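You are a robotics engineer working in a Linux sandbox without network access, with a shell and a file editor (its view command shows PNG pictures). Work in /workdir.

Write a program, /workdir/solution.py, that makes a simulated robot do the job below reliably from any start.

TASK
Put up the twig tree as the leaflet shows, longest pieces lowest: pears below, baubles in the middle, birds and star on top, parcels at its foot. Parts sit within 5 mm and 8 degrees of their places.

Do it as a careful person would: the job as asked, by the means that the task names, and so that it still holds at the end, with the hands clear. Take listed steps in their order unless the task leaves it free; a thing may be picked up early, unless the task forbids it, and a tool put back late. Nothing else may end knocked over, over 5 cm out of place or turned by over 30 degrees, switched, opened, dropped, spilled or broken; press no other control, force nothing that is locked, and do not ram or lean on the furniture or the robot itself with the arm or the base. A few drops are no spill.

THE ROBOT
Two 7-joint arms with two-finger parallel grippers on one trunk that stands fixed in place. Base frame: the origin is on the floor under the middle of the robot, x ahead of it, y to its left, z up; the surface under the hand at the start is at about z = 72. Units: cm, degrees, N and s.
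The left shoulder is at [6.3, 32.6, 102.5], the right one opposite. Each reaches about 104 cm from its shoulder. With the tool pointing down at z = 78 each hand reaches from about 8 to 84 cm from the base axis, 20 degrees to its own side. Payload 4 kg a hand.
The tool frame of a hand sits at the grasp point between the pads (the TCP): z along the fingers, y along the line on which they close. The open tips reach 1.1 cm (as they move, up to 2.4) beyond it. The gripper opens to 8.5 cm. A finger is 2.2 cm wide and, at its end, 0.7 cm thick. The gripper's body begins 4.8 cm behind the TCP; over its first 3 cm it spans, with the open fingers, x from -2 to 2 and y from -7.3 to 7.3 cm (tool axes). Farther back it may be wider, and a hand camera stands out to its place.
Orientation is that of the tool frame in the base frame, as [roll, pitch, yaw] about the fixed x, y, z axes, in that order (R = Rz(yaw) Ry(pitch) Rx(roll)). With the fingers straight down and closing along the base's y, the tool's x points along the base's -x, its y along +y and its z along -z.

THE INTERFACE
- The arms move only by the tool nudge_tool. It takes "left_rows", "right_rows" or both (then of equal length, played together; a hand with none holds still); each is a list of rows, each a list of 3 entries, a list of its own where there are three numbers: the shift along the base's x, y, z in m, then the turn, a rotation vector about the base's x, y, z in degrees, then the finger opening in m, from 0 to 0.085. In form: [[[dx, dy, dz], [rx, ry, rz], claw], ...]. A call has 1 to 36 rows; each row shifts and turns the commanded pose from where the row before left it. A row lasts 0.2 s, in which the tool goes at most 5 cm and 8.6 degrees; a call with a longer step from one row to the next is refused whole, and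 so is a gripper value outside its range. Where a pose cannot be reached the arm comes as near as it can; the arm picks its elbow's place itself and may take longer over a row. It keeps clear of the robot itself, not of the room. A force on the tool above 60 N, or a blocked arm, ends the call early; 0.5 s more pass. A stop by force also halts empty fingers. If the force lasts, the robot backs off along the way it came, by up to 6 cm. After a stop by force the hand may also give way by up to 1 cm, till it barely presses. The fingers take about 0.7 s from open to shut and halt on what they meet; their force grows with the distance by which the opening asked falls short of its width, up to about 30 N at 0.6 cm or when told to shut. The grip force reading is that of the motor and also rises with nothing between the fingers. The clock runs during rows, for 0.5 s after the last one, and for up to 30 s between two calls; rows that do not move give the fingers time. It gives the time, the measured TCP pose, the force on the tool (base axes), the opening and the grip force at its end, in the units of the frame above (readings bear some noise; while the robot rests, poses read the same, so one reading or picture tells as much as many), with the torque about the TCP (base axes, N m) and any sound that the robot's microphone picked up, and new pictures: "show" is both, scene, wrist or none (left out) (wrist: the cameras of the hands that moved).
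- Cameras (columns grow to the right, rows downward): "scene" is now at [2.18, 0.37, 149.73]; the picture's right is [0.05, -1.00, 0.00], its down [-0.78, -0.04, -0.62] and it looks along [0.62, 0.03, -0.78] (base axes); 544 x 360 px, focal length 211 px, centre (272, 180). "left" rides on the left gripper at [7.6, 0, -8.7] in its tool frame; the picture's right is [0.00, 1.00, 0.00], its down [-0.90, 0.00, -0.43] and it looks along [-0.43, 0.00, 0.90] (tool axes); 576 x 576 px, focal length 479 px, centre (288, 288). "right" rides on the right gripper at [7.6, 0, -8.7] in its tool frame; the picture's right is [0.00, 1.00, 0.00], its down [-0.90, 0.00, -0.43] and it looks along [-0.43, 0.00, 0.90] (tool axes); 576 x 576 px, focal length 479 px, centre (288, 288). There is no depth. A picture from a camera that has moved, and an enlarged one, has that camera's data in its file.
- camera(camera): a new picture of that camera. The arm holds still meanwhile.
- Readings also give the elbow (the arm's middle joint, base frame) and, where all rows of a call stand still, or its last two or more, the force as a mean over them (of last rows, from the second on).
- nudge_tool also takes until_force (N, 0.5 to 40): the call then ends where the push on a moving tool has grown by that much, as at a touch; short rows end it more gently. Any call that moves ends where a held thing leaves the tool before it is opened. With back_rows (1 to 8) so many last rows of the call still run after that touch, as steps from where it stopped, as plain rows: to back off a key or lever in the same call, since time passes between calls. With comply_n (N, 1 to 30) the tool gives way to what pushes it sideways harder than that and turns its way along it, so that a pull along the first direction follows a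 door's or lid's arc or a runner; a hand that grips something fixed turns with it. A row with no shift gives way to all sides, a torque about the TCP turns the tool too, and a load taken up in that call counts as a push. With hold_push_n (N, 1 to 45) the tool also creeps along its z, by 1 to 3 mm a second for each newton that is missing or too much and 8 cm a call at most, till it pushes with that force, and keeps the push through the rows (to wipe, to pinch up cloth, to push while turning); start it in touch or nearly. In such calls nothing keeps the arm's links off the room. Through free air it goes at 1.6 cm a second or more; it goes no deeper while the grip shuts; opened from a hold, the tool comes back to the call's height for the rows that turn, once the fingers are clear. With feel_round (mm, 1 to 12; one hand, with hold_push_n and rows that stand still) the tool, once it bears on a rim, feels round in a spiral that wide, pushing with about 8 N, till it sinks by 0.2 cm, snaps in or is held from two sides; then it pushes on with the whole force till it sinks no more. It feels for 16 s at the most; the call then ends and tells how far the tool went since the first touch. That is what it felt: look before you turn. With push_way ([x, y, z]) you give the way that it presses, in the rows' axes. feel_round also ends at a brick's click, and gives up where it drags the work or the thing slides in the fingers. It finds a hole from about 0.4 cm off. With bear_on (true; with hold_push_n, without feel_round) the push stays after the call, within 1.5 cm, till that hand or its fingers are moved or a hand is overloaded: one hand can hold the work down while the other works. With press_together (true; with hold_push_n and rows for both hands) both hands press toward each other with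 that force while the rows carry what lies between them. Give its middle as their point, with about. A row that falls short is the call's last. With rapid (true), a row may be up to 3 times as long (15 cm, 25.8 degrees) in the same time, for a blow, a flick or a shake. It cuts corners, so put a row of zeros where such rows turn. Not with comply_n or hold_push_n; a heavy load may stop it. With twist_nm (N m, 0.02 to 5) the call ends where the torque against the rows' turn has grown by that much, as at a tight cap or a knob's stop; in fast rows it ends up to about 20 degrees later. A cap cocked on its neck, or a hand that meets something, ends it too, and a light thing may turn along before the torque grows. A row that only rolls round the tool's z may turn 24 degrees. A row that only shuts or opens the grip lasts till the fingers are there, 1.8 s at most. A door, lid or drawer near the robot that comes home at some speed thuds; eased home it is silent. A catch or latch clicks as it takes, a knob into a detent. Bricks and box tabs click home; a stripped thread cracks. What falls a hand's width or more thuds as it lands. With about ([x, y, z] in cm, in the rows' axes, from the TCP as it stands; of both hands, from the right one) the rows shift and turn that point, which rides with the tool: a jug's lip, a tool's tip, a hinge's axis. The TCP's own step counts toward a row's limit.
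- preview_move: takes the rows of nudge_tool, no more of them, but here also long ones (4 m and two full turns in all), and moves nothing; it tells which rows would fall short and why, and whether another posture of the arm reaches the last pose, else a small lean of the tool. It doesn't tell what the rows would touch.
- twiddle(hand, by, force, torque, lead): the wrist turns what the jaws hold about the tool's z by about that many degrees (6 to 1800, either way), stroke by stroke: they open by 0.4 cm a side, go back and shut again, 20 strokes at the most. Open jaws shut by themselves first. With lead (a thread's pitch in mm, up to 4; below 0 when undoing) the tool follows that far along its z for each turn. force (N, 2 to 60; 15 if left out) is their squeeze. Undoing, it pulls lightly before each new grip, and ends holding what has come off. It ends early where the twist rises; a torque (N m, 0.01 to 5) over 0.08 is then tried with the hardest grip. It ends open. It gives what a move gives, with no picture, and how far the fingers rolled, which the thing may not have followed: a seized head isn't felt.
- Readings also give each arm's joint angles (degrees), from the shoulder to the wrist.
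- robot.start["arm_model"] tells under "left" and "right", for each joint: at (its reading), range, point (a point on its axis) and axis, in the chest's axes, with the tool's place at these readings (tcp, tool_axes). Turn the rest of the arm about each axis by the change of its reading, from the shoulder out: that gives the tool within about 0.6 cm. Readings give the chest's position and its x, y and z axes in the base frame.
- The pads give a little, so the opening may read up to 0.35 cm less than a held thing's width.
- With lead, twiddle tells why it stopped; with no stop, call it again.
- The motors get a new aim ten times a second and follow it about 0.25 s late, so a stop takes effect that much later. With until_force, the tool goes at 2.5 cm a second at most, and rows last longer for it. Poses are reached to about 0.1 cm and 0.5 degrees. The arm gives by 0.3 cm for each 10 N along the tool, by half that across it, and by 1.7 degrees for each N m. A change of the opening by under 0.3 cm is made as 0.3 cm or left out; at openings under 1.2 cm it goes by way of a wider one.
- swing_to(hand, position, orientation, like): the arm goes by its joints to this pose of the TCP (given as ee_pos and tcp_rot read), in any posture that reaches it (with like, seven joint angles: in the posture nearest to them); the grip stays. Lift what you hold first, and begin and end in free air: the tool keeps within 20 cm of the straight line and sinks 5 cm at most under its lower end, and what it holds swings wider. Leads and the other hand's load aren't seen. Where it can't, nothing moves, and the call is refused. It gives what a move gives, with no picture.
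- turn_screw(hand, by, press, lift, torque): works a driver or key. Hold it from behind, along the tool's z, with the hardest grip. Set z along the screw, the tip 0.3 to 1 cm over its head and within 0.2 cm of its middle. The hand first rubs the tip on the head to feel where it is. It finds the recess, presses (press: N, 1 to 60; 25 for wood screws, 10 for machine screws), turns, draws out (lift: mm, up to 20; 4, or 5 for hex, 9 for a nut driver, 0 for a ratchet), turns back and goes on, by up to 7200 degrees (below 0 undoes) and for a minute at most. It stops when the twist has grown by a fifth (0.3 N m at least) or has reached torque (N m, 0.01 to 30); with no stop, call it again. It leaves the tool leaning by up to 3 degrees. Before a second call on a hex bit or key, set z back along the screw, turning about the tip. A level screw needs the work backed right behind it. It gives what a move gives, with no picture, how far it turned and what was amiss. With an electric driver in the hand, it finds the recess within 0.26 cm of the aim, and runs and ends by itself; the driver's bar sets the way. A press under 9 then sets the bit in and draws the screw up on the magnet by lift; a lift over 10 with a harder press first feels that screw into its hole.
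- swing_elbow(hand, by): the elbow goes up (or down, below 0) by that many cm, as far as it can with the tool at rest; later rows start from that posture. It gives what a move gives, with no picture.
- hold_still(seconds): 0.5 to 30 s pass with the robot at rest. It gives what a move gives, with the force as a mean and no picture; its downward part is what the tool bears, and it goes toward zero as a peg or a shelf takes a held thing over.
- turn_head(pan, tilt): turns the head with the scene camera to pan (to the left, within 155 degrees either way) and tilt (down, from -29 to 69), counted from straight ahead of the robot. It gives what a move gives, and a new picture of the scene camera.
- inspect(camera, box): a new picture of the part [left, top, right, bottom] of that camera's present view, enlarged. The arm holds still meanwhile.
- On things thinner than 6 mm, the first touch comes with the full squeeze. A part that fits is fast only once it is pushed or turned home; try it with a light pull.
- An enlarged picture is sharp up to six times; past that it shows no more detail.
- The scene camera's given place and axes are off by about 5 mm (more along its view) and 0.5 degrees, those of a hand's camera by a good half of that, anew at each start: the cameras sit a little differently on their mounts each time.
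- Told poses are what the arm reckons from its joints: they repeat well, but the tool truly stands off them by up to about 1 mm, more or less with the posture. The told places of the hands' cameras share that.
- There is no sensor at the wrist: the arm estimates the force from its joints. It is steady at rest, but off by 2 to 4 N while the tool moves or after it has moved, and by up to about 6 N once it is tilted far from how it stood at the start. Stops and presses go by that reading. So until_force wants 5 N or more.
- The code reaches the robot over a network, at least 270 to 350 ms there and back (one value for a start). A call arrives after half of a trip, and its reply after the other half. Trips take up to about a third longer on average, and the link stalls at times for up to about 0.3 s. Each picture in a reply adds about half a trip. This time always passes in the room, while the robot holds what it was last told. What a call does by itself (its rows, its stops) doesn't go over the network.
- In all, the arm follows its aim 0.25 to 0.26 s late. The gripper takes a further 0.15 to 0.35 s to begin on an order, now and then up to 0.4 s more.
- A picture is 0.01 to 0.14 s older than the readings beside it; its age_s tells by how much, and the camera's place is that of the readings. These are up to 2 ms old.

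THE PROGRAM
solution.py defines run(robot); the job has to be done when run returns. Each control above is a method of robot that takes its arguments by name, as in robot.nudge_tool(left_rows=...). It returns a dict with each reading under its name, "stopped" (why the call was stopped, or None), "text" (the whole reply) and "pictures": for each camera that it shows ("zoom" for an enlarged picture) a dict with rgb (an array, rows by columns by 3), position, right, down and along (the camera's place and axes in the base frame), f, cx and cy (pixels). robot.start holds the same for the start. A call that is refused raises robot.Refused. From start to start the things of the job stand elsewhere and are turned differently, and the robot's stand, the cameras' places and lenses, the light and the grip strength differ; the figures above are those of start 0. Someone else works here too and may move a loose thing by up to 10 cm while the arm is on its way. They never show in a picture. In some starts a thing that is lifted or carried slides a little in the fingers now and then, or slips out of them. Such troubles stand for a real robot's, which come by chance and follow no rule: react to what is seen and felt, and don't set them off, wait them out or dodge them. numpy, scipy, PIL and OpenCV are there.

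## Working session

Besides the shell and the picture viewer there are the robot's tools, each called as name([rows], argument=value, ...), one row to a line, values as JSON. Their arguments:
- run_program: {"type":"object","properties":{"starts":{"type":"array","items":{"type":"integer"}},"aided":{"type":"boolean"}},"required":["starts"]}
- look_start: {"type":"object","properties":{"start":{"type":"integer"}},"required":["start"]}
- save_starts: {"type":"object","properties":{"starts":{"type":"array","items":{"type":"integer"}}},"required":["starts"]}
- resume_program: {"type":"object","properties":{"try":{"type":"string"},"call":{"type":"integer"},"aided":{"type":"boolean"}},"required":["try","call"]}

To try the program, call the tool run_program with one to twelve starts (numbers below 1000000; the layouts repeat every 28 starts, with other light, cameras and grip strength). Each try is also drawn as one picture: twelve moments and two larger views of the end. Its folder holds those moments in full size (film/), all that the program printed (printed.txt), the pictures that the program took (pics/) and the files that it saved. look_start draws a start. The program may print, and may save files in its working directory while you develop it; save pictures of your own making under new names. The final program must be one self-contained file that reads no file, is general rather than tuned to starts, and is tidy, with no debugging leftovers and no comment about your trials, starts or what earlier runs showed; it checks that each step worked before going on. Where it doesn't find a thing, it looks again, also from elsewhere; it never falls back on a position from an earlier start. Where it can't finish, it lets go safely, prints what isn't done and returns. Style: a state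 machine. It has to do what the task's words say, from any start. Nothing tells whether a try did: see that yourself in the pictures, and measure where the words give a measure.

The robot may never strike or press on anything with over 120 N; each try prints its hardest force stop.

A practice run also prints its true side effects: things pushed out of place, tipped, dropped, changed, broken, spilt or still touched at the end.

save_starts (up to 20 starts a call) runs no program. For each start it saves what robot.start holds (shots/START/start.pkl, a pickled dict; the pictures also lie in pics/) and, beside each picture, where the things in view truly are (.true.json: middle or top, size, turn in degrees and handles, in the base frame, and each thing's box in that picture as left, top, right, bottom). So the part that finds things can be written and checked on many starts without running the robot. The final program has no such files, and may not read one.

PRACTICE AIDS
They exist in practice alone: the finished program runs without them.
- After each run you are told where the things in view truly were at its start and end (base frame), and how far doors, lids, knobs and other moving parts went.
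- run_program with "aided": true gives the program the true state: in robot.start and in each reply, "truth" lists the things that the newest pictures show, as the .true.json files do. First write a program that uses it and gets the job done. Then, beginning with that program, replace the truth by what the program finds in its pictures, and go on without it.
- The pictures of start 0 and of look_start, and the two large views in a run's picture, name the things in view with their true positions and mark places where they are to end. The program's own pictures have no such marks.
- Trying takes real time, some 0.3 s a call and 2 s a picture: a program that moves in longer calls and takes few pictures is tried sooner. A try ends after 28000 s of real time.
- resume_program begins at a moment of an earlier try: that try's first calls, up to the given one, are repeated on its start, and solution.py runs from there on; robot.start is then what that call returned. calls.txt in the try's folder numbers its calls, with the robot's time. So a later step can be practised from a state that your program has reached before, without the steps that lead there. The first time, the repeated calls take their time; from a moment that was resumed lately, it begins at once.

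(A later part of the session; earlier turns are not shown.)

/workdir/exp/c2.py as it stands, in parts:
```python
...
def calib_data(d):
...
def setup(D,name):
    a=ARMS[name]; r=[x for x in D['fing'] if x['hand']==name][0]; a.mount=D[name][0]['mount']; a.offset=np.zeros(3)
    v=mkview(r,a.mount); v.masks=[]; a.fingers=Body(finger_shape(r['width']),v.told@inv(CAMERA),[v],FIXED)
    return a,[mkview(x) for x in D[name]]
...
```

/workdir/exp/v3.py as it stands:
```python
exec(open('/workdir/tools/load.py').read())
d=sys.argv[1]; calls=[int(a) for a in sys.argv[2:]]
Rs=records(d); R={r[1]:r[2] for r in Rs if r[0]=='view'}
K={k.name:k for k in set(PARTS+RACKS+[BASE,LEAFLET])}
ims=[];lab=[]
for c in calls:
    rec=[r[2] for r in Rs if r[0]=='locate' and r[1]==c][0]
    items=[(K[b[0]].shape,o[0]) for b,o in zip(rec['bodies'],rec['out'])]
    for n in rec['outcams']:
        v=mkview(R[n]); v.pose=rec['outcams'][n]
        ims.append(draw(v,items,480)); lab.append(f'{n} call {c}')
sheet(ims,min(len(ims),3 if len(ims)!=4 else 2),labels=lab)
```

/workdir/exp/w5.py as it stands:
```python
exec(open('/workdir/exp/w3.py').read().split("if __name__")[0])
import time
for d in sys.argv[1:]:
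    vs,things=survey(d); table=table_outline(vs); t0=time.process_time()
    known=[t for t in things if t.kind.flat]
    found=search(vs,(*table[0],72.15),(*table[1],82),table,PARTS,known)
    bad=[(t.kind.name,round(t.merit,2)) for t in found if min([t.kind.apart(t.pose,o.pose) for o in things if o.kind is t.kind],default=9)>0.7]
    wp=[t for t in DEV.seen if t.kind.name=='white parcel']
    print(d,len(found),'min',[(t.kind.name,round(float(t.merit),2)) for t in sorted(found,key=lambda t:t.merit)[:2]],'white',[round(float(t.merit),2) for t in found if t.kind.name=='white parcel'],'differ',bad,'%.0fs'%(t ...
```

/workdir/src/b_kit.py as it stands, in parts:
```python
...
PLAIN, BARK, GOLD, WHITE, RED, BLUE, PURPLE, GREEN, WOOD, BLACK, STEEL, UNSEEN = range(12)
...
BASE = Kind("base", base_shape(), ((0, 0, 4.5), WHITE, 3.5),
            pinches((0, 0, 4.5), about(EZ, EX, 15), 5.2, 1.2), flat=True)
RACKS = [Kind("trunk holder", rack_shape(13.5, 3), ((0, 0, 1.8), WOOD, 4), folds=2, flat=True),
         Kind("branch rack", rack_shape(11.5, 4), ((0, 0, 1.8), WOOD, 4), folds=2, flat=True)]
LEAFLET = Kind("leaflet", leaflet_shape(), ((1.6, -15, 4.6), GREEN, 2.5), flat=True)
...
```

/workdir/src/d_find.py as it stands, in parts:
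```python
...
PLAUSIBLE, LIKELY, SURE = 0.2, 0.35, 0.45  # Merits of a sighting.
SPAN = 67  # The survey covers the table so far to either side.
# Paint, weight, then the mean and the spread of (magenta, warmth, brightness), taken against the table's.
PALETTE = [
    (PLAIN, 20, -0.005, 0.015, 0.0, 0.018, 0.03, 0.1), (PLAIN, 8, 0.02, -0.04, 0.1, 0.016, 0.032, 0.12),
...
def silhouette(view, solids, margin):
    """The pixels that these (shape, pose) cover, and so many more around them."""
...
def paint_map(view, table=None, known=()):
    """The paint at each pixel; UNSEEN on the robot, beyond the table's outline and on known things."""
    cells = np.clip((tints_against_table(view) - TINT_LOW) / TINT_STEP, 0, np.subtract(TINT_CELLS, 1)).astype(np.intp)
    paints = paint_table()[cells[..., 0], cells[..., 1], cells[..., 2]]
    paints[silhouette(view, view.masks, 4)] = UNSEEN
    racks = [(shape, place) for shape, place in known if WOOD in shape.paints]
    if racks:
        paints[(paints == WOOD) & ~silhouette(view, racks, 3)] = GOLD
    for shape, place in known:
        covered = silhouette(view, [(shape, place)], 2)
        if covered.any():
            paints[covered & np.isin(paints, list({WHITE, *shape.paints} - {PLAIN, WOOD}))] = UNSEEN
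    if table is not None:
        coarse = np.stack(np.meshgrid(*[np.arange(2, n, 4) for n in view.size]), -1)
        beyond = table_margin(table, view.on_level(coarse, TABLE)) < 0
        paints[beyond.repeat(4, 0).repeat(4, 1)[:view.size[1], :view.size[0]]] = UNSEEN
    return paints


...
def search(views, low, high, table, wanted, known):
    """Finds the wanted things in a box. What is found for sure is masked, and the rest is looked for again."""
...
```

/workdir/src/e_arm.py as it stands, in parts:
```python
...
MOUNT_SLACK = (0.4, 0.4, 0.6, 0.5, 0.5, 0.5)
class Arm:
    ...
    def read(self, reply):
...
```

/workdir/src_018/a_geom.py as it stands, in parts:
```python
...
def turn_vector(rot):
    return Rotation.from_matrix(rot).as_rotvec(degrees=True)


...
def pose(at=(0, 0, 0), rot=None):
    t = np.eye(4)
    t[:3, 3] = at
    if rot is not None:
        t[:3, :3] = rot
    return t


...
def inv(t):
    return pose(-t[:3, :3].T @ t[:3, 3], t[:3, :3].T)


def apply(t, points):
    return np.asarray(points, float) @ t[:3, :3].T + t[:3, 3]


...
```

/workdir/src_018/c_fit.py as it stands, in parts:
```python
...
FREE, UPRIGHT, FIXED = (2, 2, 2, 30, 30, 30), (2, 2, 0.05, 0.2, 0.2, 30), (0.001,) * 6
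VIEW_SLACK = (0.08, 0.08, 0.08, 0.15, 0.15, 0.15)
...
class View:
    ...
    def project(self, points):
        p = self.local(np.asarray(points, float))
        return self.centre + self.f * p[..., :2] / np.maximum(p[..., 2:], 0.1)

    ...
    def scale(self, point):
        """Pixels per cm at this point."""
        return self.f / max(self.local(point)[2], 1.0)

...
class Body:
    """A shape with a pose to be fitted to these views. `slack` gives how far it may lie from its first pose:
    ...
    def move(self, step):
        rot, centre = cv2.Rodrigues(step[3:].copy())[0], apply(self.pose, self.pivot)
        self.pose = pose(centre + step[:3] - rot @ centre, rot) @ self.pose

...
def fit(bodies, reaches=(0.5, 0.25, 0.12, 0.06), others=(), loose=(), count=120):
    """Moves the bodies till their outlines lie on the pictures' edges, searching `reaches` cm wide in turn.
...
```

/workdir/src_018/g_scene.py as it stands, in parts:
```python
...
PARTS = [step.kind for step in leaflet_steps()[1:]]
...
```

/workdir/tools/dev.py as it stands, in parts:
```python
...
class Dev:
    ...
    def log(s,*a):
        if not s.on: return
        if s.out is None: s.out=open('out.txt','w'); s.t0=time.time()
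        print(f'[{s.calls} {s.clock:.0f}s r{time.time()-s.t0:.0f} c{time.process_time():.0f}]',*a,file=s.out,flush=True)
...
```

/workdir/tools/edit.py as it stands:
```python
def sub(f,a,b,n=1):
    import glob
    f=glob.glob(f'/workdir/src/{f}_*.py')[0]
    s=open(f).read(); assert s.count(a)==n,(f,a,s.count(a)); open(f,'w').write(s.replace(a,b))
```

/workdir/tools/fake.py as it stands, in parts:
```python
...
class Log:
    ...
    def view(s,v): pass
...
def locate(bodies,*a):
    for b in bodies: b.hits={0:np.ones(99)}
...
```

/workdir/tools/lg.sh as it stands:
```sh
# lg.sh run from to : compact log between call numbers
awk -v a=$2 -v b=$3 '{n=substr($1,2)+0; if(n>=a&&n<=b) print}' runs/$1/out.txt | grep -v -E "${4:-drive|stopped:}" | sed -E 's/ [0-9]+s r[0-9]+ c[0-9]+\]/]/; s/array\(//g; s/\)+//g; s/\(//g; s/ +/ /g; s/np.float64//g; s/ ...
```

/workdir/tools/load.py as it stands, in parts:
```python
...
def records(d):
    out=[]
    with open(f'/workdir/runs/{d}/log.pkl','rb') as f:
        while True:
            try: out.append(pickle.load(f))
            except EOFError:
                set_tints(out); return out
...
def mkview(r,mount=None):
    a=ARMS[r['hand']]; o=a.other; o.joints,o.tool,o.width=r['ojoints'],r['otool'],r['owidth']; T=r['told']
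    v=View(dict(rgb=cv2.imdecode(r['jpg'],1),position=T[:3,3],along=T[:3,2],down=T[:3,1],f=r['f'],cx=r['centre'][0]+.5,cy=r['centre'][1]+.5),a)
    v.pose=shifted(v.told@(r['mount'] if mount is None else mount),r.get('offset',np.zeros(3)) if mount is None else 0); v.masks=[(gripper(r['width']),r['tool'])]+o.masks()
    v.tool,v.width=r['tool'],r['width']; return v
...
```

```bash
cd /workdir; cat > exp/c4.py <<'EOF'
exec(open('/workdir/exp/c2.py').read().split("if __name__")[0])
def show(T): return np.r_[T[:3,3],turn_vector(T[:3,:3])]
np.set_printoptions(precision=2)
ims=[]
for d,name,bad in (('034_start333','left',0),('034_start342','right',0),('034_start262','right',1),('025_start110','right',2),('025_start107','left',None),('034_start262','left',None)):
    D=calib_data(d); a,vs=setup(D,name); [v]=a.fingers.views
    good=[x for k,x in enumerate(vs) if k!=bad]
    body=Body(BASE.shape,D['base'],good,(1,1,1,.1,.1,3))
    [c]=fit([a.fingers,body],(0.6,0.4,0.2,0.1,0.06,0.04),loose=[([v]+vs,MOUNT_SLACK)],count=300)
    print(d,name,np.array([h.mean() for h in body.hits.values()]),round(a.fingers.score,2),show(a.mount@c),body.pose[:3,3])
    for k,x in enumerate(vs):
        b=Body(BASE.shape,body.pose,[x],FIXED); before=x.pose
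        [c2]=fit([b],(0.6,0.4,0.2,0.1,0.06,0.04),loose=[([x],(.3,.3,.3,.5,.5,.5))],count=300)
        r=D[name][k]
        print('     ',k,r['call'],round(b.score,2),show(c2),'img shift cm',(x.project(body.pose[:3,3])-(x.centre+x.f*(lambda p:p[:2]/p[2])(apply(inv(before),body.pose[:3,3]))))/x.scale(body.pose[:3,3]),r['joints'])
EOF
python3 exp/c4.py; bash tools/lg.sh 034_start333 55 80 XXX;  bash tools/lg.sh 034_start262 78 95 XXX
```

```text
034_start333 left [0.92 0.79 0.84 0.95] 0.85 [ 0.1   0.13  0.3  -0.12 -0.23 -0.39] [65.25  6.95 71.75]
      0 69 0.8 [ 0.01 -0.12 -0.   -0.02 -0.17  0.11] img shift cm [0.06 0.11] [ -31.9   62.7  -69.1   83.6   35.9   50.1 -134.4]
      1 71 0.93 [-0.01 -0.02  0.   -0.03  0.03  0.03] img shift cm [-0.01  0.01] [   3.8   44.7  -51.9   94.4   67.9   56.1 -135.1]
      2 73 0.8 [-0.06  0.03 -0.01  0.07  0.07  0.03] img shift cm [0.02 0.  ] [ -8.7  46.5 -62.6 116.2  98.1  50.2  79.9]
      3 75 0.85 [-0.04  0.02 -0.03  0.03  0.08  0.03] img shift cm [ 0. -0.] [  5.7  50.2 -58.4  89.4  71.9  67.3  35.9]
      4 77 0.95 [ 0.08  0.05  0.04  0.1  -0.16  0.05] img shift cm [-0.01 -0.01] [-12.1  64.2 -71.4  61.8  47.3  76.5  67. ]
034_start342 right [0.92 0.79 0.8  0.95] 0.66 [ 0.13  0.1  -0.66  0.01 -0.01 -0.39] [64.62  3.37 72.12]
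      0 82 0.79 [-0.03  0.12 -0.01  0.02 -0.06  0.05] img shift cm [ 0.06 -0.11] [ -25.8   64.8  -68.2   87.4   37.4   38.4 -140.8]
      1 84 0.92 [ 0.1  -0.02  0.02 -0.03 -0.18 -0.06] img shift cm [ 0. -0.] [  19.4   49.1  -46.5   80.6   64.    62.1 -134.9]
      2 86 0.79 [ 0.03  0.03 -0.01  0.05 -0.09  0.16] img shift cm [-0.01  0.  ] [  8.3  50.5 -60.  104.4  93.6  57.9  78.4]
      3 88 0.83 [-0.06 -0.    0.01 -0.03  0.04  0.06] img shift cm [ 0.03 -0.01] [ 20.   56.1 -56.6  74.2  71.4  74.3  36.2]
      4 90 0.96 [-0.05 -0.02 -0.02 -0.03  0.14  0.05] img shift cm [-0.02  0.01] [  0.7  66.9 -72.2  52.7  50.7  78.8  60.7]
034_start262 right [0.82 0.85 0.84 0.95] 0.54 [ 0.1   0.18 -0.31 -0.03 -0.54  0.97] [61.41 10.45 72.2 ]
      0 86 0.82 [ 0.02  0.03 -0.03  0.03 -0.05 -0.06] img shift cm [ 0.01 -0.01] [ -8.4  58.6 -71.1 100.   82.1  41.3 138.9]
      1 88 0.95 [-0.2  -0.08 -0.01  0.01  0.09  0.18] img shift cm [0.14 0.09] [ 17.8  66.3 -62.4  41.4  48.2  84.1 115.4]
      2 90 0.85 [-0.01  0.04  0.03  0.17  0.06 -0.13] img shift cm [-0.    0.04] [ 32.9  51.2 -45.3  87.5  79.3  64.4  72. ]
      3 92 0.88 [ 0.04 -0.01  0.08 -0.01 -0.   -0.06] img shift cm [-0.04 -0.01] [ 35.   55.5 -43.   64.7  61.5  72.8  37. ]
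      4 94 0.96 [-0.13  0.02 -0.01  0.02  0.23  0.16] img shift cm [ 0.01 -0.  ] [ 10.9  63.3 -60.   51.3  41.1  74.   58.6]
025_start110 right [0.8  0.92 0.54 0.94] 0.91 [ 0.13  0.28  0.79  0.07 -0.29  0.29] [59.4  -0.84 71.91]
      0 84 0.81 [ 0.02  0.06 -0.06  0.07 -0.09 -0.12] img shift cm [ 0.05 -0.01] [ -42.    60.   -74.2   99.6   33.5   40.6 -135.7]
      1 87 0.93 [-0.07 -0.04  0.   -0.02  0.16  0.09] img shift cm [-0.02  0.03] [ -2.2  70.7 -87.5  61.9  65.2  90.  119.8]
      2 89 0.84 [-0.07 -0.04  0.01  0.14 -0.1  -0.06] img shift cm [0.12 0.11] [ -2.4  59.5 -81.6 105.8  89.9  74.6  87.2]
      3 91 0.84 [-0.09 -0.06  0.11 -0.13 -0.    0.02] img shift cm [ 0.09 -0.03] [ 10.6  59.2 -74.1  89.6  81.7  83.   23.9]
      4 93 0.94 [-0.09  0.05  0.01  0.06  0.23  0.13] img shift cm [-0.03 -0.02] [-10.   70.2 -88.3  71.4  63.6  81.   48. ]
025_start107 left [0.86 0.95 0.83 0.89 0.97] 0.56 [ 0.17  0.24  0.22  0.19 -0.07  0.09] [63.06  1.63 71.78]
      0 70 0.86 [ 0.1  -0.07  0.08 -0.06 -0.18 -0.2 ] img shift cm [0.03 0.02] [ -34.5   56.8  -71.6   88.8   32.6   49.5 -137. ]
      1 72 0.96 [-0.01 -0.12 -0.01 -0.28  0.04 -0.04] img shift cm [-0.01 -0.02] [  12.1   45.3  -50.1   90.9   66.3   59.3 -138.3]
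      2 74 0.85 [-0.01 -0.07  0.04 -0.13  0.11 -0.01] img shift cm [-0.05  0.  ] [  0.6  47.1 -63.  112.9  94.8  55.7  76.8]
      3 76 0.87 [-0.1  -0.07 -0.04 -0.2   0.16  0.11] img shift cm [ 0.01 -0.02] [ 13.2  51.5 -58.1  85.5  71.3  70.8  32.7]
      4 78 0.97 [-0.16 -0.15 -0.02 -0.27  0.29  0.14] img shift cm [-0.    0.01] [ -7.1  63.9 -72.6  62.7  49.1  76.2  60.4]
034_start262 left [0.77 0.91 0.78 0.81 0.9 ] 0.6 [ 0.01 -0.1   0.1   0.03 -0.24  0.12] [61.27 10.85 71.96]
      0 70 0.76 [ 0.07  0.04 -0.    0.08 -0.15  0.11] img shift cm [-0.01 -0.  ] [ -39.7   61.2  -70.7   91.6   35.6   47.7 -133.4]
      1 72 0.9 [-0.06 -0.02  0.03 -0.05  0.1   0.05] img shift cm [ 0.01 -0.01] [  -1.4   39.8  -53.1  104.2   68.2   52.1 -137.8]
      2 74 0.79 [ 0.02  0.03 -0.01  0.07  0.02 -0.05] img shift cm [-0.03  0.01] [  5.7  47.6 -61.  112.9  89.2  69.1  55.8]
      3 76 0.81 [-0.03  0.   -0.01 -0.01  0.07 -0.06] img shift cm [ 0.01 -0.  ] [ -1.5  48.4 -64.4  99.8  74.   66.9  31.2]
      4 78 0.91 [-0.04  0.03 -0.02  0.07  0.07 -0.04] img shift cm [0.01 0.  ] [-20.2  63.7 -77.2  72.8  50.6  75.1  62.7]
[56] drive right 5 0.02804050892047535, 0.14142135333300065 [-25.4 56.6 -83.6 66.4 57. 97.8 138.4] 68
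[58] drive right 5 0.09306409629871054, 0.41205622880831777 [-1.6 57.8 -77.5 54.9 56.7 98.7 127.4] 66
[60] drive right 3 0.08673154030176006, 0.09999999886306904 [0.7 59. -73.7 49.8 67.6 88.5 132.1] 65
[62] drive right 5 0.04912801797624858, 0.26530445135295794 [-23.3 57.6 -80.4 62.7 66.2 84.9 141.6] 67
[64] drive right 5 0.13334428310163013, 0.14142131606214517 [-40. 60. -83.4 59.2 65.9 85.5 160.4] 71
[66] drive right 34 0.19921875933199287, 0.2828426126079751 [-69.8 12.6 -42. 97.3 4.8 66.4 -62.9] 11
[68] drive left 12 0.1413755158372548, 0.5763298441836349 [-31.9 62.7 -69.1 83.6 35.9 50.1 -134.4] 58
[70] drive left 9 0.16407590586987675, 0.19312207271280774 [3.8 44.7 -51.9 94.4 67.9 56.1 -135.1] 36
[72] drive left 31 0.2316306238708396, 0.3681332454653714 [-8.7 46.5 -62.6 116.2 98.1 50.2 79.9] 42
[74] drive left 9 0.13354467337146206, 0.38348626017321275 [5.7 50.2 -58.4 89.4 71.9 67.3 35.9] 43
[76] drive left 5 0.12152638152388975, 0.29888147853051283 [-12.1 64.2 -71.4 61.8 47.3 76.5 67. ] 63
[77] sight left [0.3 0.92 0.79 0.85 0.95] [0.07 0.15 0.29 -0.08 -0.14 -0.56] [65.25 6.94 71.77] 0.7967773675918579
[79] drive left 25 0.11890051385454226, 0.4241816800297521 [-89. 23. -74. 97. 20.6 69.5 -78.3] 29
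[78] sight left [0.78 0.91 0.78 0.81 0.9 ] [0.01 -0.1 0.1 0.03 -0.24 0.12] [61.27 10.85 71.96] 0.6011030673980713
[80] drive left 25 0.24089611372311356, 0.29999999560020213 [-87.6 21.7 -70.7 96.8 18.8 68.9 -76.2] 27
[84] drive right 41 0.1830902428537719, 0.2639296876484063 [-10.2 76.4 -93.3 99.8 96.9 65.3 138.2] 84
[87] drive right 9 0.1339273162548333, 0.5692134003898871 [17.8 66.3 -62.4 41.4 48.2 84.1 115.4] 58
[89] drive right 5 0.08721743080881135, 0.428411530642942 [32.9 51.2 -45.3 87.5 79.3 64.4 72. ] 35
[91] drive right 8 0.07658810548324986, 0.37286167084715416 [35. 55.5 -43. 64.7 61.5 72.8 37. ] 36
[93] drive right 5 0.0134455259335422, 0.6621111498334663 [10.9 63.3 -60. 51.3 41.1 74. 58.6] 54
[94] sight right [0.83 0.23 0.84 0.86 0.96] [0.11 0.19 -0.29 0.03 -0.55 1.02] [61.41 10.47 72.18] 0.5368024110794067
[94] offsets [[0.07, -0.19, 0.04], [-0.07, 0.19, -0.18]] [-86.87783694612997, -87.63382737961848]
[94] loc 0.1s | base v10:0.86/444 v5:0.74/452 v4:0.79/433 v6:0.76/364 [-.01 .00 -.01 0.1 0.1 -0.0]
[94] found ['branch rack', 0.94, [62.21, 33.85, 72.19], 'trunk holder', 0.57, [57.35, -3.22, 71.94]] of 2
[94] found ['leaflet', 0.43, [79.57, 6.49, 72.15]] of 1
[94] found ['short branch', 0.62, [70.13, 24.46, 72.87], 'bauble', 0.62, [82.27, -21.26, 72. ], 'bird', 0.6, [55.98, -12.35, 72. ], 'pear', 0.56, [62.62, -14.7, 72. ], 'medium branch', 0.56, [81.89, 35.08, 73.3 ], 'short branch', 
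[94] == CHOOSE 
[94] == EXAMINE 
```

```bash
cd /workdir; bash tools/lg.sh 034_start333 912 946; python3 exp/v3.py 034_start333 939 942 946 2>&1 | tail -3
```

```text
[914] loc 0.5s | bird v365:0.75/93 v366:0.83/67 [.21 .01 .19 -0.5 -1.1 0.8] | short branch v365:0.87/88 v366:0.82/142 [-.15 -.09 -.04 -0.2 1.0 0.4] cam[-.07 -.01 .04 -0.0 -0.1 0.0]
[914] hover [0.22 -0. 0.35 -0.46 -1.07 0.53]
[917] loc 0.1s | bird v367:0.73/93 v368:0.85/64 [.00 .02 -.01 0.0 -0.3 -0.2] | short branch v367:0.87/83 v368:0.82/143 [-.07 -.02 .06 -0.3 1.0 -0.0] cam[-.08 -.01 .04 -0.0 -0.1 -0.0]
[917] hover [0.06 -0.05 0.03 0.06 -0.5 -0.16]
[918] push None [0.01 0.12 -0.06 -0.11 0.27 -0.23] [1. 0.8 -0.1]
[920] loc 0.1s | bird v369:0.72/90 v370:0.88/57 [.07 .07 .04 1.4 -0.1 0.1] | short branch v369:0.78/35 v370:0.79/96 [.04 .07 -.01 0.3 0.7 0.3] cam[-.05 -.02 .01 0.0 -0.0 -0.0]
[924] == VERIFY bird
[924] loc 0.1s | bird v371:0.90/95 v372:0.92/70 [-.07 -.08 .04 -0.7 1.0 0.2] | short branch v371:0.86/28 v372:0.75/93 [-.09 -.05 .09 0.2 0.6 -0.0] cam[-.06 .01 -.02 -0.0 -0.1 -0.0]
[924] SITS bird [-0.03 0.06 0.02 0.47 1.06 -0.14]
[924] == CHOOSE bird
[924] options [1.4]
[924] == PICK_UP bird
[924] pick bird [66.25 -30.37 72.05] 1.4 right 2.1 3.5 [-0.26 0. -0.97]
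[926] loc 0.0s | bird v373:0.85/84 [.03 .09 -.06 0.0 -0.1 0.1]
[928] grip right bird 2.1 2.07 [0.1 -0.2 0. ]
[929] == CARRY bird
[929] == SEAT bird
[932] loc 0.0s | bird v374:0.74/69 [.34 .06 -.18 5.2 0.2 -2.0] | short branch v374:0.84/97 [-.09 .05 .12 0.1 0.4 -1.2]
[936] loc 0.4s | bird v375:0.76/72 v376:0.78/43 [-.34 .03 .35 1.1 -0.7 1.3] | short branch v375:0.79/95 v376:0.73/166 [-.06 -.01 .07 0.4 1.4 0.8] cam[-.10 .02 .03 -0.0 -0.2 0.0]
[936] hover [-0.33 0.08 0.38 1.21 -0.47 0.18]
[939] loc 0.1s | bird v377:0.76/67 v378:0.82/47 [-.02 -.03 .02 -0.7 -0.0 -0.6] | short branch v377:0.81/97 v378:0.76/168 [-.08 .02 .14 0.4 1.5 -0.0] cam[-.08 .02 .03 -0.0 -0.2 -0.0]
[939] hover [-0. -0.03 -0.03 -0.74 -0.31 -0.52]
[940] push None [-0.02 -0.02 -0.02 0.01 -0.06 -0.06] [0.3 0.7 0.4]
[942] loc 0.1s | bird v379:0.67/68 v380:0.76/48 [.00 -.02 .00 0.5 0.1 0.7] | short branch v379:0.76/46 v380:0.75/120 [-.19 -.01 .10 0.5 2.8 -0.2] cam[-.07 .03 .04 -0.0 -0.1 0.0]
[946] == VERIFY bird
[946] loc 0.8s | bird v381:0.43/82 v382:0.77/91 [.01 -.11 .02 -3.1 1.1 -6.9] | short branch v381:0.82/67 v382:0.77/122 [-.03 .05 .17 0.5 1.7 -0.3] cam[-.09 .02 .02 0.0 -0.2 0.0]
[946] SITS bird [-0.06 -0.04 0.03 -2.55 1.28 -5.73]
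[946] == CHOOSE bird
[946] == INSPECT bird
```

View /workdir/view/a.png

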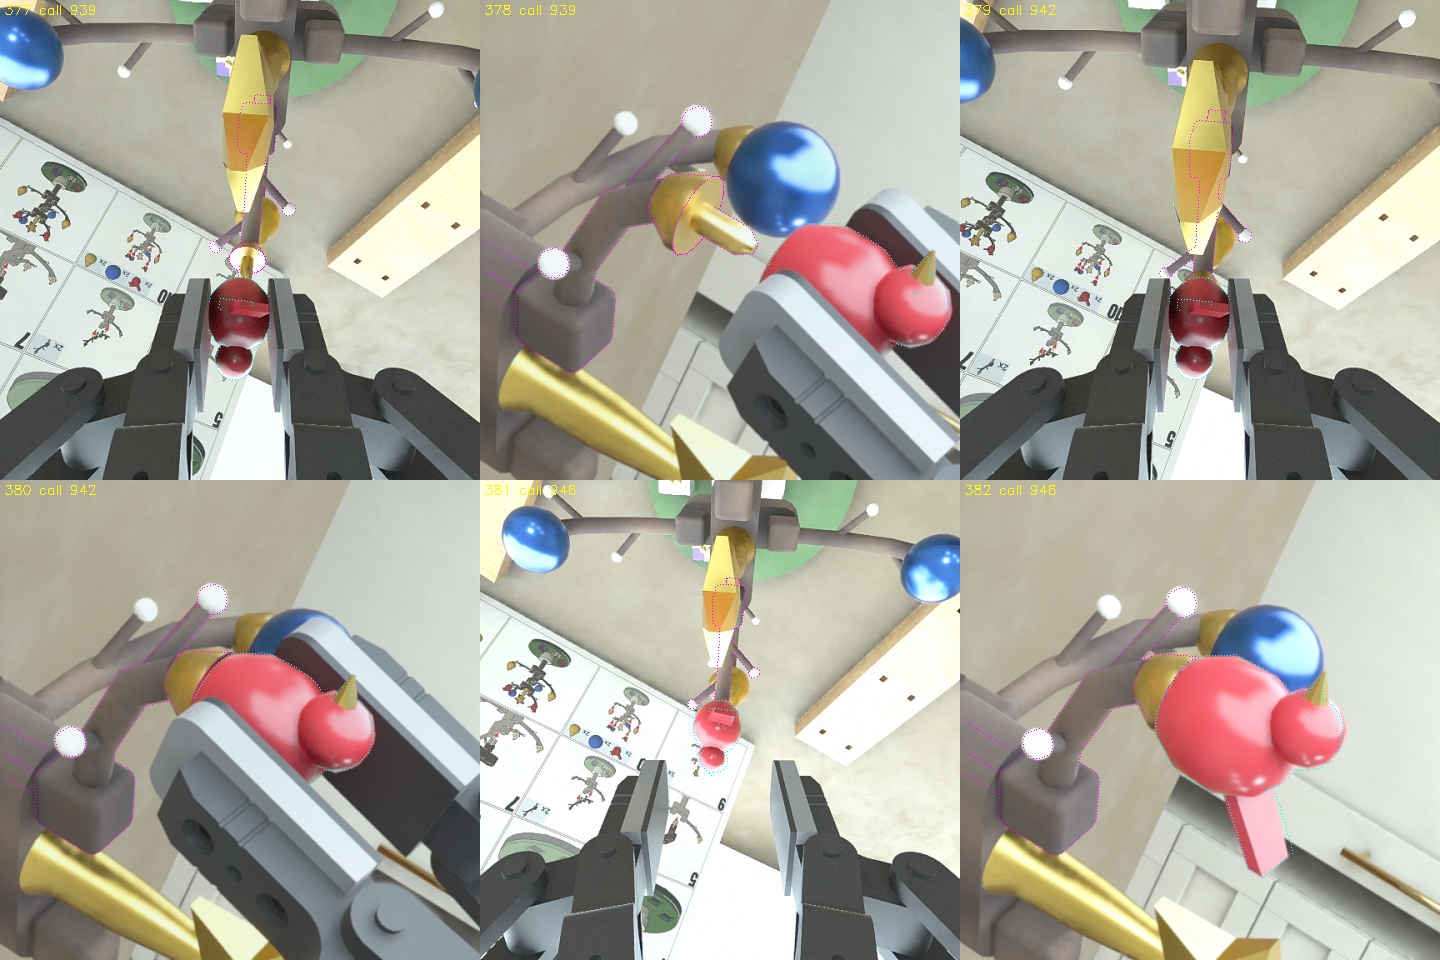

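```bash
cd /workdir; cat > exp/b1.py <<'EOF'
exec(open('/workdir/tools/load.py').read())
def show(T): return np.r_[T[:3,3],turn_vector(T[:3,:3])]
np.set_printoptions(precision=1)
K={k.name:k for k in set(PARTS+RACKS+[BASE,LEAFLET])}
def rebuild(rec,R):
    V={n:mkview(R[n]) for n in rec['cams']}
    for n in V: V[n].pose=rec['cams'][n]
    bodies=[]
    for name,first,sway,pivot,ns in rec['bodies']:
        b=Body(K[name].shape,first,[V[n] for n in ns],pivot=pivot); b.sway=sway; b.prior=np.linalg.inv(sway@sway.T); bodies.append(b)
    return bodies,[(K[s].shape,p) for s,p in rec['others']],[V[n] for n in rec['loose']]
def spun(rec,R,angles):
    best=None
    for a in angles:
        bodies,others,loose=rebuild(rec,R); b=bodies[0]
        b.move(np.r_[0,0,0,b.pose[:3,2]*np.radians(a)])
        fit(bodies,(0.3,0.15,0.08,0.05),others,[([v],VIEW_SLACK) for v in loose])
        e=sum(x.evidence for x in bodies)
        if best is None or e>best[0]: best=(e,b.pose,b.score,a)
    return best
if __name__=='__main__':
  for d in sys.argv[1:]:
    Rs=records(d); R={r[1]:r[2] for r in Rs if r[0]=='view'}
    for r in Rs:
        if r[0]=='locate' and r[2]['bodies'][0][0]=='bird' and len(r[2]['bodies'])==2:
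            rec=r[2]; WELL_FITTED=0.62
            b0,o,l=rebuild(rec,R); locate(b0,o,l)
            WELL_FITTED=1.0; b1,o,l=rebuild(rec,R); t=time.process_time(); locate(b1,o,l); t=time.process_time()-t
            s=spun(rec,R,(0,-10,10,-20,20))
            y=[show(inv(b0[0].first)@p)[5] for p in (b0[0].pose,b1[0].pose,s[1])]
            if np.ptp(y)>1.5: print(d,r[1],len(b0[0].views),'yaw',np.array(y),'score %.2f %.2f %.2f'%(b0[0].score,b1[0].score,s[2]),'ev %.0f %.0f %.0f'%(sum(b.evidence for b in b0),sum(b.evidence for b in b1),s[0]),'%.1fs'%t,flush=True)
    print(d,'done',flush=True)
EOF
(python3 exp/b1.py 034_start333 034_start208 034_start220 034_start225 034_start226 034_start262 > /tmp/b1a.txt 2>&1 &  python3 exp/b1.py 034_start342 034_start265 034_start283 034_start300 034_start325 034_start327 > /tmp/b1b.txt 2>&1; wait); cat /tmp/b1a.txt /tmp/b1b.txt
```

```text
034_start333 932 1 yaw [-2.  -3.8 -4.1] score 0.74 0.84 0.77 ev 70 76 73 0.6s
034_start333 936 2 yaw [ 1.3 -5.2 -2.1] score 0.77 0.78 0.54 ev 148 155 129 1.0s
034_start333 939 2 yaw [-0.6 -3.7 -3.2] score 0.78 0.80 0.77 ev 160 163 162 1.5s
034_start333 942 2 yaw [ 0.7 -2.9 -2.7] score 0.71 0.75 0.75 ev 104 115 109 1.4s
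034_start333 946 2 yaw [-6.9 -6.8  0.5] score 0.61 0.62 0.60 ev 121 123 122 1.4s
034_start333 done
034_start208 done
034_start220 done
034_start225 552 1 yaw [ 0.1  0.4 -2.5] score 0.84 0.92 0.76 ev 77 83 69 0.5s
034_start225 done
034_start226 done
034_start262 done
034_start342 520 2 yaw [-2.1 -1.5  1.5] score 0.73 0.81 0.73 ev 145 154 146 1.0s
034_start342 523 2 yaw [-1.7 -6.4 -0.1] score 0.69 0.83 0.78 ev 144 163 154 1.1s
034_start342 done
034_start265 done
034_start283 done
034_start300 done
034_start325 done
034_start327 done
```

```bash
cd /workdir; cat runs/02[1235]*/out.txt runs/034*/out.txt | python3 -c "
import sys,re,collections,numpy as np
D=collections.defaultdict(list)
for l in sys.stdin:
    m=re.search(r'\] (SITS|INSPECT) ([a-z ]+?) (True |False |None )?\[([^\]]*)\]',l)
    if m and m[3] in (None,'True '):
        v=np.array(m[4].split(),float); D[m[1],m[2].split()[-1]].append((np.linalg.norm(v[3:]),np.linalg.norm(v[:3])))
for k,v in sorted(D.items()):
    v=np.array(v); print(k,len(v),np.sort(v[:,0])[::-1][:9].round(1),np.sort(v[:,1])[::-1][:5].round(2))
"
```

```text
('INSPECT', 'bauble') 107 [1.1 1.1 1.  1.  1.  1.  0.9 0.9 0.9] [0.42 0.31 0.26 0.22 0.12]
('INSPECT', 'bird') 107 [9.7 7.9 6.4 4.2 4.  3.7 3.6 2.7 2.5] [0.41 0.18 0.16 0.15 0.15]
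('INSPECT', 'branch') 331 [2.7 2.3 2.2 2.2 2.1 1.9 1.9 1.9 1.9] [0.3  0.3  0.29 0.26 0.19]
('INSPECT', 'parcel') 168 [3.1 2.9 2.6 2.5 2.4 2.  1.9 1.9 1.8] [0.22 0.21 0.17 0.16 0.16]
('INSPECT', 'pear') 106 [2.8 2.7 2.6 2.6 2.6 2.5 2.4 2.4 2.2] [0.35 0.18 0.15 0.14 0.14]
('INSPECT', 'piece') 167 [1.8 1.7 1.3 1.3 1.3 1.2 1.1 1.1 1. ] [0.33 0.16 0.14 0.12 0.11]
('INSPECT', 'star') 53 [2.2 1.3 1.2 1.1 1.  1.  1.  0.9 0.9] [0.34 0.09 0.08 0.06 0.06]
('SITS', 'bauble') 106 [3.6 3.6 3.4 3.2 3.  3.  2.9 2.6 2.5] [0.16 0.13 0.12 0.08 0.08]
('SITS', 'bird') 106 [6.4 6.1 4.6 2.8 2.2 2.2 2.1 2.1 2. ] [0.16 0.13 0.11 0.11 0.09]
('SITS', 'branch') 318 [3.3 3.1 3.1 3.  3.  3.  3.  2.9 2.9] [0.15 0.15 0.14 0.14 0.13]
('SITS', 'parcel') 158 [1.6 1.3 1.2 1.2 1.2 1.2 1.1 1.1 1.1] [0.12 0.12 0.11 0.11 0.1 ]
('SITS', 'pear') 106 [2.4 2.1 2.1 1.9 1.9 1.9 1.9 1.8 1.8] [0.31 0.24 0.17 0.16 0.15]
('SITS', 'piece') 159 [1.2 0.9 0.8 0.7 0.7 0.7 0.7 0.7 0.7] [0.18 0.08 0.07 0.07 0.07]
('SITS', 'star') 53 [1.3 0.7 0.6 0.6 0.6 0.6 0.6 0.6 0.5] [0.09 0.06 0.06 0.05 0.05]
```

```bash
cd /workdir; for f in runs/02[1235]*/out.txt runs/034*/out.txt; do python3 - $f <<'EOF'
import sys,re,numpy as np
for l in open(sys.argv[1]):
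    m=re.search(r'\] (INSPECT) ([a-z ]+?) (True |False |None )?\[([^\]]*)\]',l)
    if m:
        v=np.array(m[4].split(),float)
        if np.linalg.norm(v[:3])>0.24 or m[3]!='True ' : print(sys.argv[1].split('/')[1],re.sub(' +',' ',l.strip()))
EOF
done | cut -c1-130
```

```text
021_start50 [717 1743s r2028 c396] INSPECT medium trunk piece False [0. 0. 0. 0. 0. 0.]
021_start50 [717 1743s r2036 c404] INSPECT bauble True [ 0.17 -0.3 -0.24 -0.01 0.27 0. ]
021_start50 [725 1776s r2060 c409] INSPECT bauble True [ 0.19 -0.15 -0.2 -0.85 0.3 0. ]
022_start62 [589 1272s r1658 c208] INSPECT long trunk piece False [0. 0. 0. 0. 0. 0.]
022_start62 [589 1272s r1659 c209] INSPECT long branch True [ 0.04 0.25 -0.07 0.77 1.19 0.72]
022_start62 [589 1272s r1660 c210] INSPECT long branch False [0. 0. 0. 0. 0. 0.]
022_start62 [589 1272s r1661 c211] INSPECT medium trunk piece True [-0.33 -0.03 0.01 -0.15 1.7 -0.68]
022_start62 [589 1272s r1662 c212] INSPECT medium branch True [ 0.3 -0.01 0.01 0.4 0.54 2.12]
022_start62 [589 1272s r1664 c214] INSPECT short trunk piece False [0. 0. 0. 0. 0. 0.]
022_start62 [589 1272s r1664 c215] INSPECT short branch True [ 0.27 -0.11 0.04 0.66 0.72 1.1 ]
022_start62 [589 1272s r1665 c216] INSPECT short branch False [0. 0. 0. 0. 0. 0.]
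022_start62 [589 1272s r1666 c217] INSPECT star True [-0.16 -0.16 -0.25 -0.9 0.04 0.24]
022_start62 [589 1272s r1667 c218] INSPECT pear True [ 0.18 -0.28 -0.1 -2.61 0.56 0.01]
022_start62 [589 1272s r1668 c218] INSPECT pear False [ 0. 0. 0. -0. 0. -0.]
022_start62 [589 1272s r1668 c219] INSPECT bauble True [-0.04 -0.21 -0.15 -0. 0.21 0. ]
022_start62 [589 1272s r1671 c221] INSPECT bird True [ 0.3 0.19 -0.2 0.58 0.64 4.14]
022_start62 [602 1312s r1701 c225] INSPECT short trunk piece False [0. 0. 0. 0. 0. 0.]
022_start62 [602 1312s r1702 c226] INSPECT short branch True [ 0.21 0.15 -0.16 -1.25 -0.05 0.16]
022_start67 [574 1234s r1617 c193] INSPECT medium trunk piece False [0. 0. 0. 0. 0. 0.]
025_start100 [674 1513s r2039 c204] INSPECT short trunk piece False [0. 0. 0. 0. 0. 0.]
```

```bash
cd /workdir; tail -n 2 runs/02[1235]*/printed.txt runs/034*/printed.txt | grep -B1 -i "not in\|not yet" ; bash tools/lg.sh 022_start62 585 640 | grep -v "INSPECT [a-z]" | cut -c1-200 | head -50; bash tools/lg.sh 025_start100 670 700 | grep "trunk\|==" | cut -c1-200
```

```text
==> runs/022_start62/printed.txt <==
Not in place: short trunk piece.
--
==> runs/023_start71/printed.txt <==
Not in place: red parcel, white parcel, purple parcel, long trunk piece, long branch, long branch, medium trunk piece, medium branch, medium branch, short trunk piece, short branch, short branch, star, pear, pear, bauble, bauble, bird, bird.
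--
==> runs/023_start75/printed.txt <==
Not in place: bird.
[589] loc 2.1s | base v218:0.58/341 v217:0.66/311 v220:0.43/314 v219:0.74/219 [-.04 .14 .04 0.1 0.0 -0.5]
[589] loc 1.4s | red parcel v218:0.79/252 v217:0.30/8 v220:0.39/173 v219:0.63/156 [.00 -.08 .02 -1.4 0.7 -2.4]
[589] loc 1.3s | white parcel v218:0.89/301 v217:0.58/171 v219:0.00/19 v220:0.27/53 [-.00 -.08 .12 1.0 0.6 0.4]
[589] loc 1.4s | purple parcel v218:0.73/290 v217:0.76/188 v219:0.65/38 v220:0.54/125 [.07 -.03 .05 0.2 -1.0 -2.9]
[589] loc 1.0s | long trunk piece v218:0.84/85 v217:0.16/70 v219:0.60/79 v220:0.32/87 [-.12 .04 -.02 -0.2 0.2 1.3]
[589] loc 0.9s | long branch v217:0.32/60 v218:0.71/82 v219:0.33/32 v220:0.67/56 [.04 .25 -.07 0.8 1.2 0.7]
[589] loc 1.0s | long branch v219:0.49/38 v218:0.60/62 v217:0.49/46 v220:0.42/76 [.16 -.14 -.05 -0.4 0.8 2.5]
[589] loc 1.0s | medium trunk piece v218:0.58/78 v217:0.56/73 v219:0.51/92 v220:0.34/60 [-.33 -.03 .01 -0.1 1.7 -0.7]
[589] loc 0.9s | medium branch v217:0.54/79 v219:0.78/80 v220:0.58/58 v218:0.38/17 [.30 -.01 .01 0.4 0.5 2.1]
[589] loc 0.9s | medium branch v218:0.54/69 v219:0.76/92 v217:0.39/20 v220:0.56/53 [-.14 -.10 -.03 0.5 1.7 2.0]
[589] loc 1.0s | short trunk piece v217:0.27/79 v219:0.43/79 v218:0.49/89 v220:0.53/97 [-.13 -.10 .01 2.1 0.7 -0.2]
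[589] loc 0.9s | short branch v219:0.81/72 v218:0.71/81 v220:0.34/91 v217:0.40/48 [.27 -.11 .04 0.7 0.7 1.1]
[589] loc 0.9s | short branch v217:0.32/83 v219:0.72/71 v218:0.23/68 v220:0.60/92 [.33 .15 -.28 -1.0 -1.5 1.5]
[589] loc 0.8s | star v217:0.45/60 v219:0.81/58 v218:0.26/79 v220:0.89/77 [-.16 -.16 -.25 -0.9 0.0 0.2]
[589] loc 0.7s | pear v217:0.54/83 v219:0.74/55 v220:0.65/60 v218:0.30/41 [.19 -.28 -.10 -2.6 0.5 -0.3]
[589] loc 0.8s | pear v219:0.61/84 v218:0.32/60 v220:0.54/66 v217:0.41/64 [.03 .18 -.31 0.9 0.7 -0.0]
[589] loc 0.8s | bauble v217:0.36/80 v219:0.62/68 v220:0.73/67 v218:0.32/34 [-.04 -.21 -.15 -0.0 0.2 0.2]
[589] loc 0.8s | bauble v218:0.94/88 v219:0.53/69 v217:0.32/48 v220:0.24/44 [-.06 -.21 -.01 -0.1 -0.1 -0.0]
[589] loc 0.7s | bird v219:0.64/95 v220:0.21/94 v218:0.98/94 [.18 .02 .03 0.6 0.7 -0.0]
[589] loc 0.6s | bird v217:0.49/89 v220:0.40/86 v219:0.77/46 [.30 .19 -.20 0.6 0.6 4.1]
[602] loc 0.2s | base v221:0.78/297 v222:0.84/237 v224:0.68/252 v223:0.85/222 [.06 -.01 .01 0.0 -0.1 -0.1]
[602] loc 1.0s | long trunk piece v221:0.77/26 v222:0.77/61 v224:0.68/53 v223:0.57/66 [.06 .02 -.10 0.7 -0.5 0.2]
[602] loc 0.1s | long branch v222:0.71/81 v221:0.28/6 v223:0.72/55 v224:0.65/78 [.10 -.01 -.07 0.5 0.9 1.0]
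[602] loc 1.2s | short trunk piece v222:0.63/102 v221:0.06/95 v223:0.53/86 v224:0.61/88 [-.15 -.07 -.17 0.5 0.2 1.3]
[602] loc 1.0s | short branch v221:0.15/24 v223:0.65/70 v222:0.74/74 v224:0.62/81 [.21 .15 -.16 -1.3 -0.1 0.2]
[602] loc 0.6s | pear v223:0.47/76 v222:0.85/87 v221:0.69/31 [.03 .01 .13 -1.1 0.2 0.4]
[602] loc 2.3s | base v218:0.56/373 v221:0.83/297 v222:0.85/239 v217:0.79/295 [-.00 -.05 .06 -0.0 -0.0 0.2]
[602] == CHOOSE bird
[602] == FINISH bird
[674] loc 0.1s | long trunk piece v251:0.81/75 v250:0.76/74 v252:0.68/72 v249:0.64/79 [-.03 .01 -.03 -0.0 0.1 -0.1]
[674] INSPECT long trunk piece True [-0.03 0.01 -0.03 -0.03 0.07 -0.13]
[674] loc 0.1s | medium trunk piece v251:0.73/85 v252:0.72/55 v250:0.70/94 v249:0.65/50 [-.04 .03 -.00 0.1 0.1 0.3]
[674] INSPECT medium trunk piece True [-0.04 0.03 -0. 0.08 0.13 0.25]
[674] loc 1.1s | short trunk piece v252:0.53/82 v249:0.37/70 v250:0.52/67 v251:0.56/75 [.02 -.02 -.04 0.4 -0.1 0.3]
[674] INSPECT short trunk piece False [0. 0. 0. 0. 0. 0.]
[686] loc 1.4s | short trunk piece v255:0.69/103 v253:0.59/104 v254:0.61/98 v256:0.54/83 [.00 .02 -.05 0.8 -0.1 0.0]
[686] INSPECT short trunk piece True [0. 0.02 -0.05 0.81 -0.11 0.04]
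[686] == CHOOSE bird
[686] == FINISH bird
```

```bash
cd /workdir; cat exp/w3.py | head -30; python3 exp/w5.py 034_start333 2>&1 | tail -2; python3 - <<'EOF'
exec(open('/workdir/tools/load.py').read())
for d in sorted(glob.glob('/workdir/runs/034*'))+sorted(glob.glob('/workdir/runs/025*')):
    d=d.split('/')[-1]; out=[]
    with open(f'/workdir/runs/{d}/log.pkl','rb') as f:
        R=[pickle.load(f) for _ in range(26)]
    for h in('left','right'):
        m=np.array([cv2.imdecode(r[2]['jpg'],1).min(2) for r in R[2:] if r[0]=='view' and r[2]['hand']==h])
        out+=['%.3f %.3f %.3f'%((m>225).mean(),(m>240).mean(),(m>250).mean())]
    print(d,out)
EOF
```

```text
exec(open('/workdir/tools/load.py').read())
import re,collections
DEV.on=False
K={k.name:k for k in set(PARTS+RACKS+[BASE,LEAFLET])}
def survey(d):
    Rs=records(d); R=[r for r in Rs if r[0]=='view']
    later={h:[r for r in R if r[2]['hand']==h][-1][2] for h in ('left','right')}
    locs=[r for r in Rs if r[0]=='locate']
    vs=[]
    for r in R:
        if 8<r[2]['call']<=locs[0][1] and len(vs)<24:
            v=mkview(r[2]); l=later[r[2]['hand']]; v.pose=shifted(v.told@l['mount'],l['offset']); vs.append(v)
    rec=locs[1][2]
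    things=[Thing(K[n],p) for n,p in rec['others']]+[Thing(K[b[0]],b[1]) for b in rec['bodies']]
    return vs,things
if __name__=='__main__':
  S=collections.defaultdict(list)
  for d in sys.argv[1:]:
    vs,things=survey(d); table=table_outline(vs)
    known=[t for t in things if t.kind.flat]
    vol=Volume(vs,(*table[0],72.15),(*table[1],82),table,known)
    for t in things:
        if t.kind.flat: continue
        a,paint,width=t.kind.anchor; size=(int(width/.3)|1,)*2
        c=((apply(t.pose,a)-vol.low)/.3).round().astype(int)
        E=vol.evidence[paint][:,max(c[1]-15,0):c[1]+16,max(c[0]-15,0):c[0]+16]
        sm=np.array([cv2.blur(l.astype(np.int16),size) for l in E]); sm=(sm[:-2]+sm[1:-1]+sm[2:])//3
        S[t.kind.name].append((int(sm[max(c[2]-4,0):c[2]+3,12:19,12:19].max()),int(100*vol.score(t.kind,t.pose[:3,:3],t.pose[:3,3]))))
  for k,v in S.items(): print(k,'peak',sorted(x[0] for x in v)[:9],'score',sorted(x[1] for x in v)[:6])
034_start333 18 min [('medium branch', 0.33), ('short branch', 0.33)] white [] differ [] 28s
034_start208 ['0.042 0.018 0.013', '0.048 0.015 0.005']
034_start220 ['0.004 0.001 0.000', '0.057 0.009 0.004']
034_start225 ['0.008 0.006 0.005', '0.003 0.001 0.000']
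034_start226 ['0.000 0.000 0.000', '0.000 0.000 0.000']
034_start262 ['0.003 0.001 0.000', '0.004 0.001 0.000']
034_start265 ['0.000 0.000 0.000', '0.028 0.007 0.004']
034_start283 ['0.055 0.048 0.016', '0.017 0.009 0.006']
034_start300 ['0.000 0.000 0.000', '0.000 0.000 0.000']
034_start325 ['0.000 0.000 0.000', '0.000 0.000 0.000']
034_start327 ['0.000 0.000 0.000', '0.018 0.002 0.001']
034_start333 ['0.007 0.002 0.000', '0.109 0.078 0.070']
034_start342 ['0.094 0.044 0.031', '0.014 0.001 0.000']
025_start100 ['0.003 0.001 0.000', '0.002 0.000 0.000']
025_start101 ['0.040 0.010 0.002', '0.066 0.044 0.023']
025_start102 ['0.003 0.002 0.000', '0.005 0.002 0.000']
025_start103 ['0.003 0.002 0.000', '0.020 0.003 0.002']
025_start104 ['0.048 0.043 0.005', '0.032 0.025 0.007']
025_start105 ['0.030 0.003 0.000', '0.020 0.002 0.001']
025_start106 ['0.001 0.000 0.000', '0.001 0.000 0.000']
025_start107 ['0.002 0.000 0.000', '0.032 0.008 0.002']
025_start108 ['0.000 0.000 0.000', '0.000 0.000 0.000']
025_start109 ['0.047 0.027 0.009', '0.013 0.005 0.004']
025_start110 ['0.001 0.000 0.000', '0.000 0.000 0.000']
025_start71 ['0.006 0.003 0.001', '0.004 0.001 0.001']
```

```bash
cd /workdir; cp -r src src_034; (python3 exp/w5.py 034_start342 034_start283 025_start101 025_start104 025_start109 034_start208 > /tmp/w5a.txt 2>&1 &) ; sleep 5; python3 - <<'EOF'
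exec(open('tools/edit.py').read())
sub('d','''    paints[silhouette(view, view.masks, 4)] = UNSEEN
''','''    paints[view.rgb.min(2) > GLARE] = WHITE
    paints[silhouette(view, view.masks, 4)] = UNSEEN
''')
sub('d','''SPAN = 67  # The survey covers the table so far to either side.
''','''SPAN = 67  # The survey covers the table so far to either side.
GLARE = 238  # A pixel this bright in all three colours has lost its tint.
''')
EOF
python3 exp/w5.py 034_start333 034_start342 034_start283 025_start101 025_start104 025_start109 034_start208; echo; cat /tmp/w5a.txt
```

```text
034_start333 19 min [('short branch', 0.3), ('long branch', 0.33)] white [0.42] differ [('white parcel', np.float64(0.42))] 32s
034_start342 19 min [('white parcel', 0.52), ('medium branch', 0.54)] white [0.52] differ [] 17s
034_start283 19 min [('long branch', 0.48), ('short branch', 0.49)] white [0.73] differ [] 17s
025_start101 19 min [('short branch', 0.6), ('medium branch', 0.6)] white [0.82] differ [] 17s
025_start104 19 min [('short branch', 0.57), ('long branch', 0.59)] white [0.65] differ [] 21s
025_start109 19 min [('short branch', 0.56), ('long branch', 0.6)] white [0.73] differ [] 18s
034_start208 19 min [('medium branch', 0.45), ('short branch', 0.51)] white [0.88] differ [] 28s

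034_start342 19 min [('white parcel', 0.51), ('medium branch', 0.53)] white [0.51] differ [] 16s
034_start283 19 min [('long branch', 0.48), ('short branch', 0.49)] white [0.73] differ [] 17s
025_start101 19 min [('medium branch', 0.6), ('short branch', 0.6)] white [0.81] differ [] 14s
025_start104 19 min [('short branch', 0.57), ('long branch', 0.59)] white [0.65] differ [] 13s
025_start109 19 min [('short branch', 0.56), ('long branch', 0.6)] white [0.73] differ [] 13s
034_start208 19 min [('medium branch', 0.45), ('short branch', 0.51)] white [0.86] differ [] 24s
```

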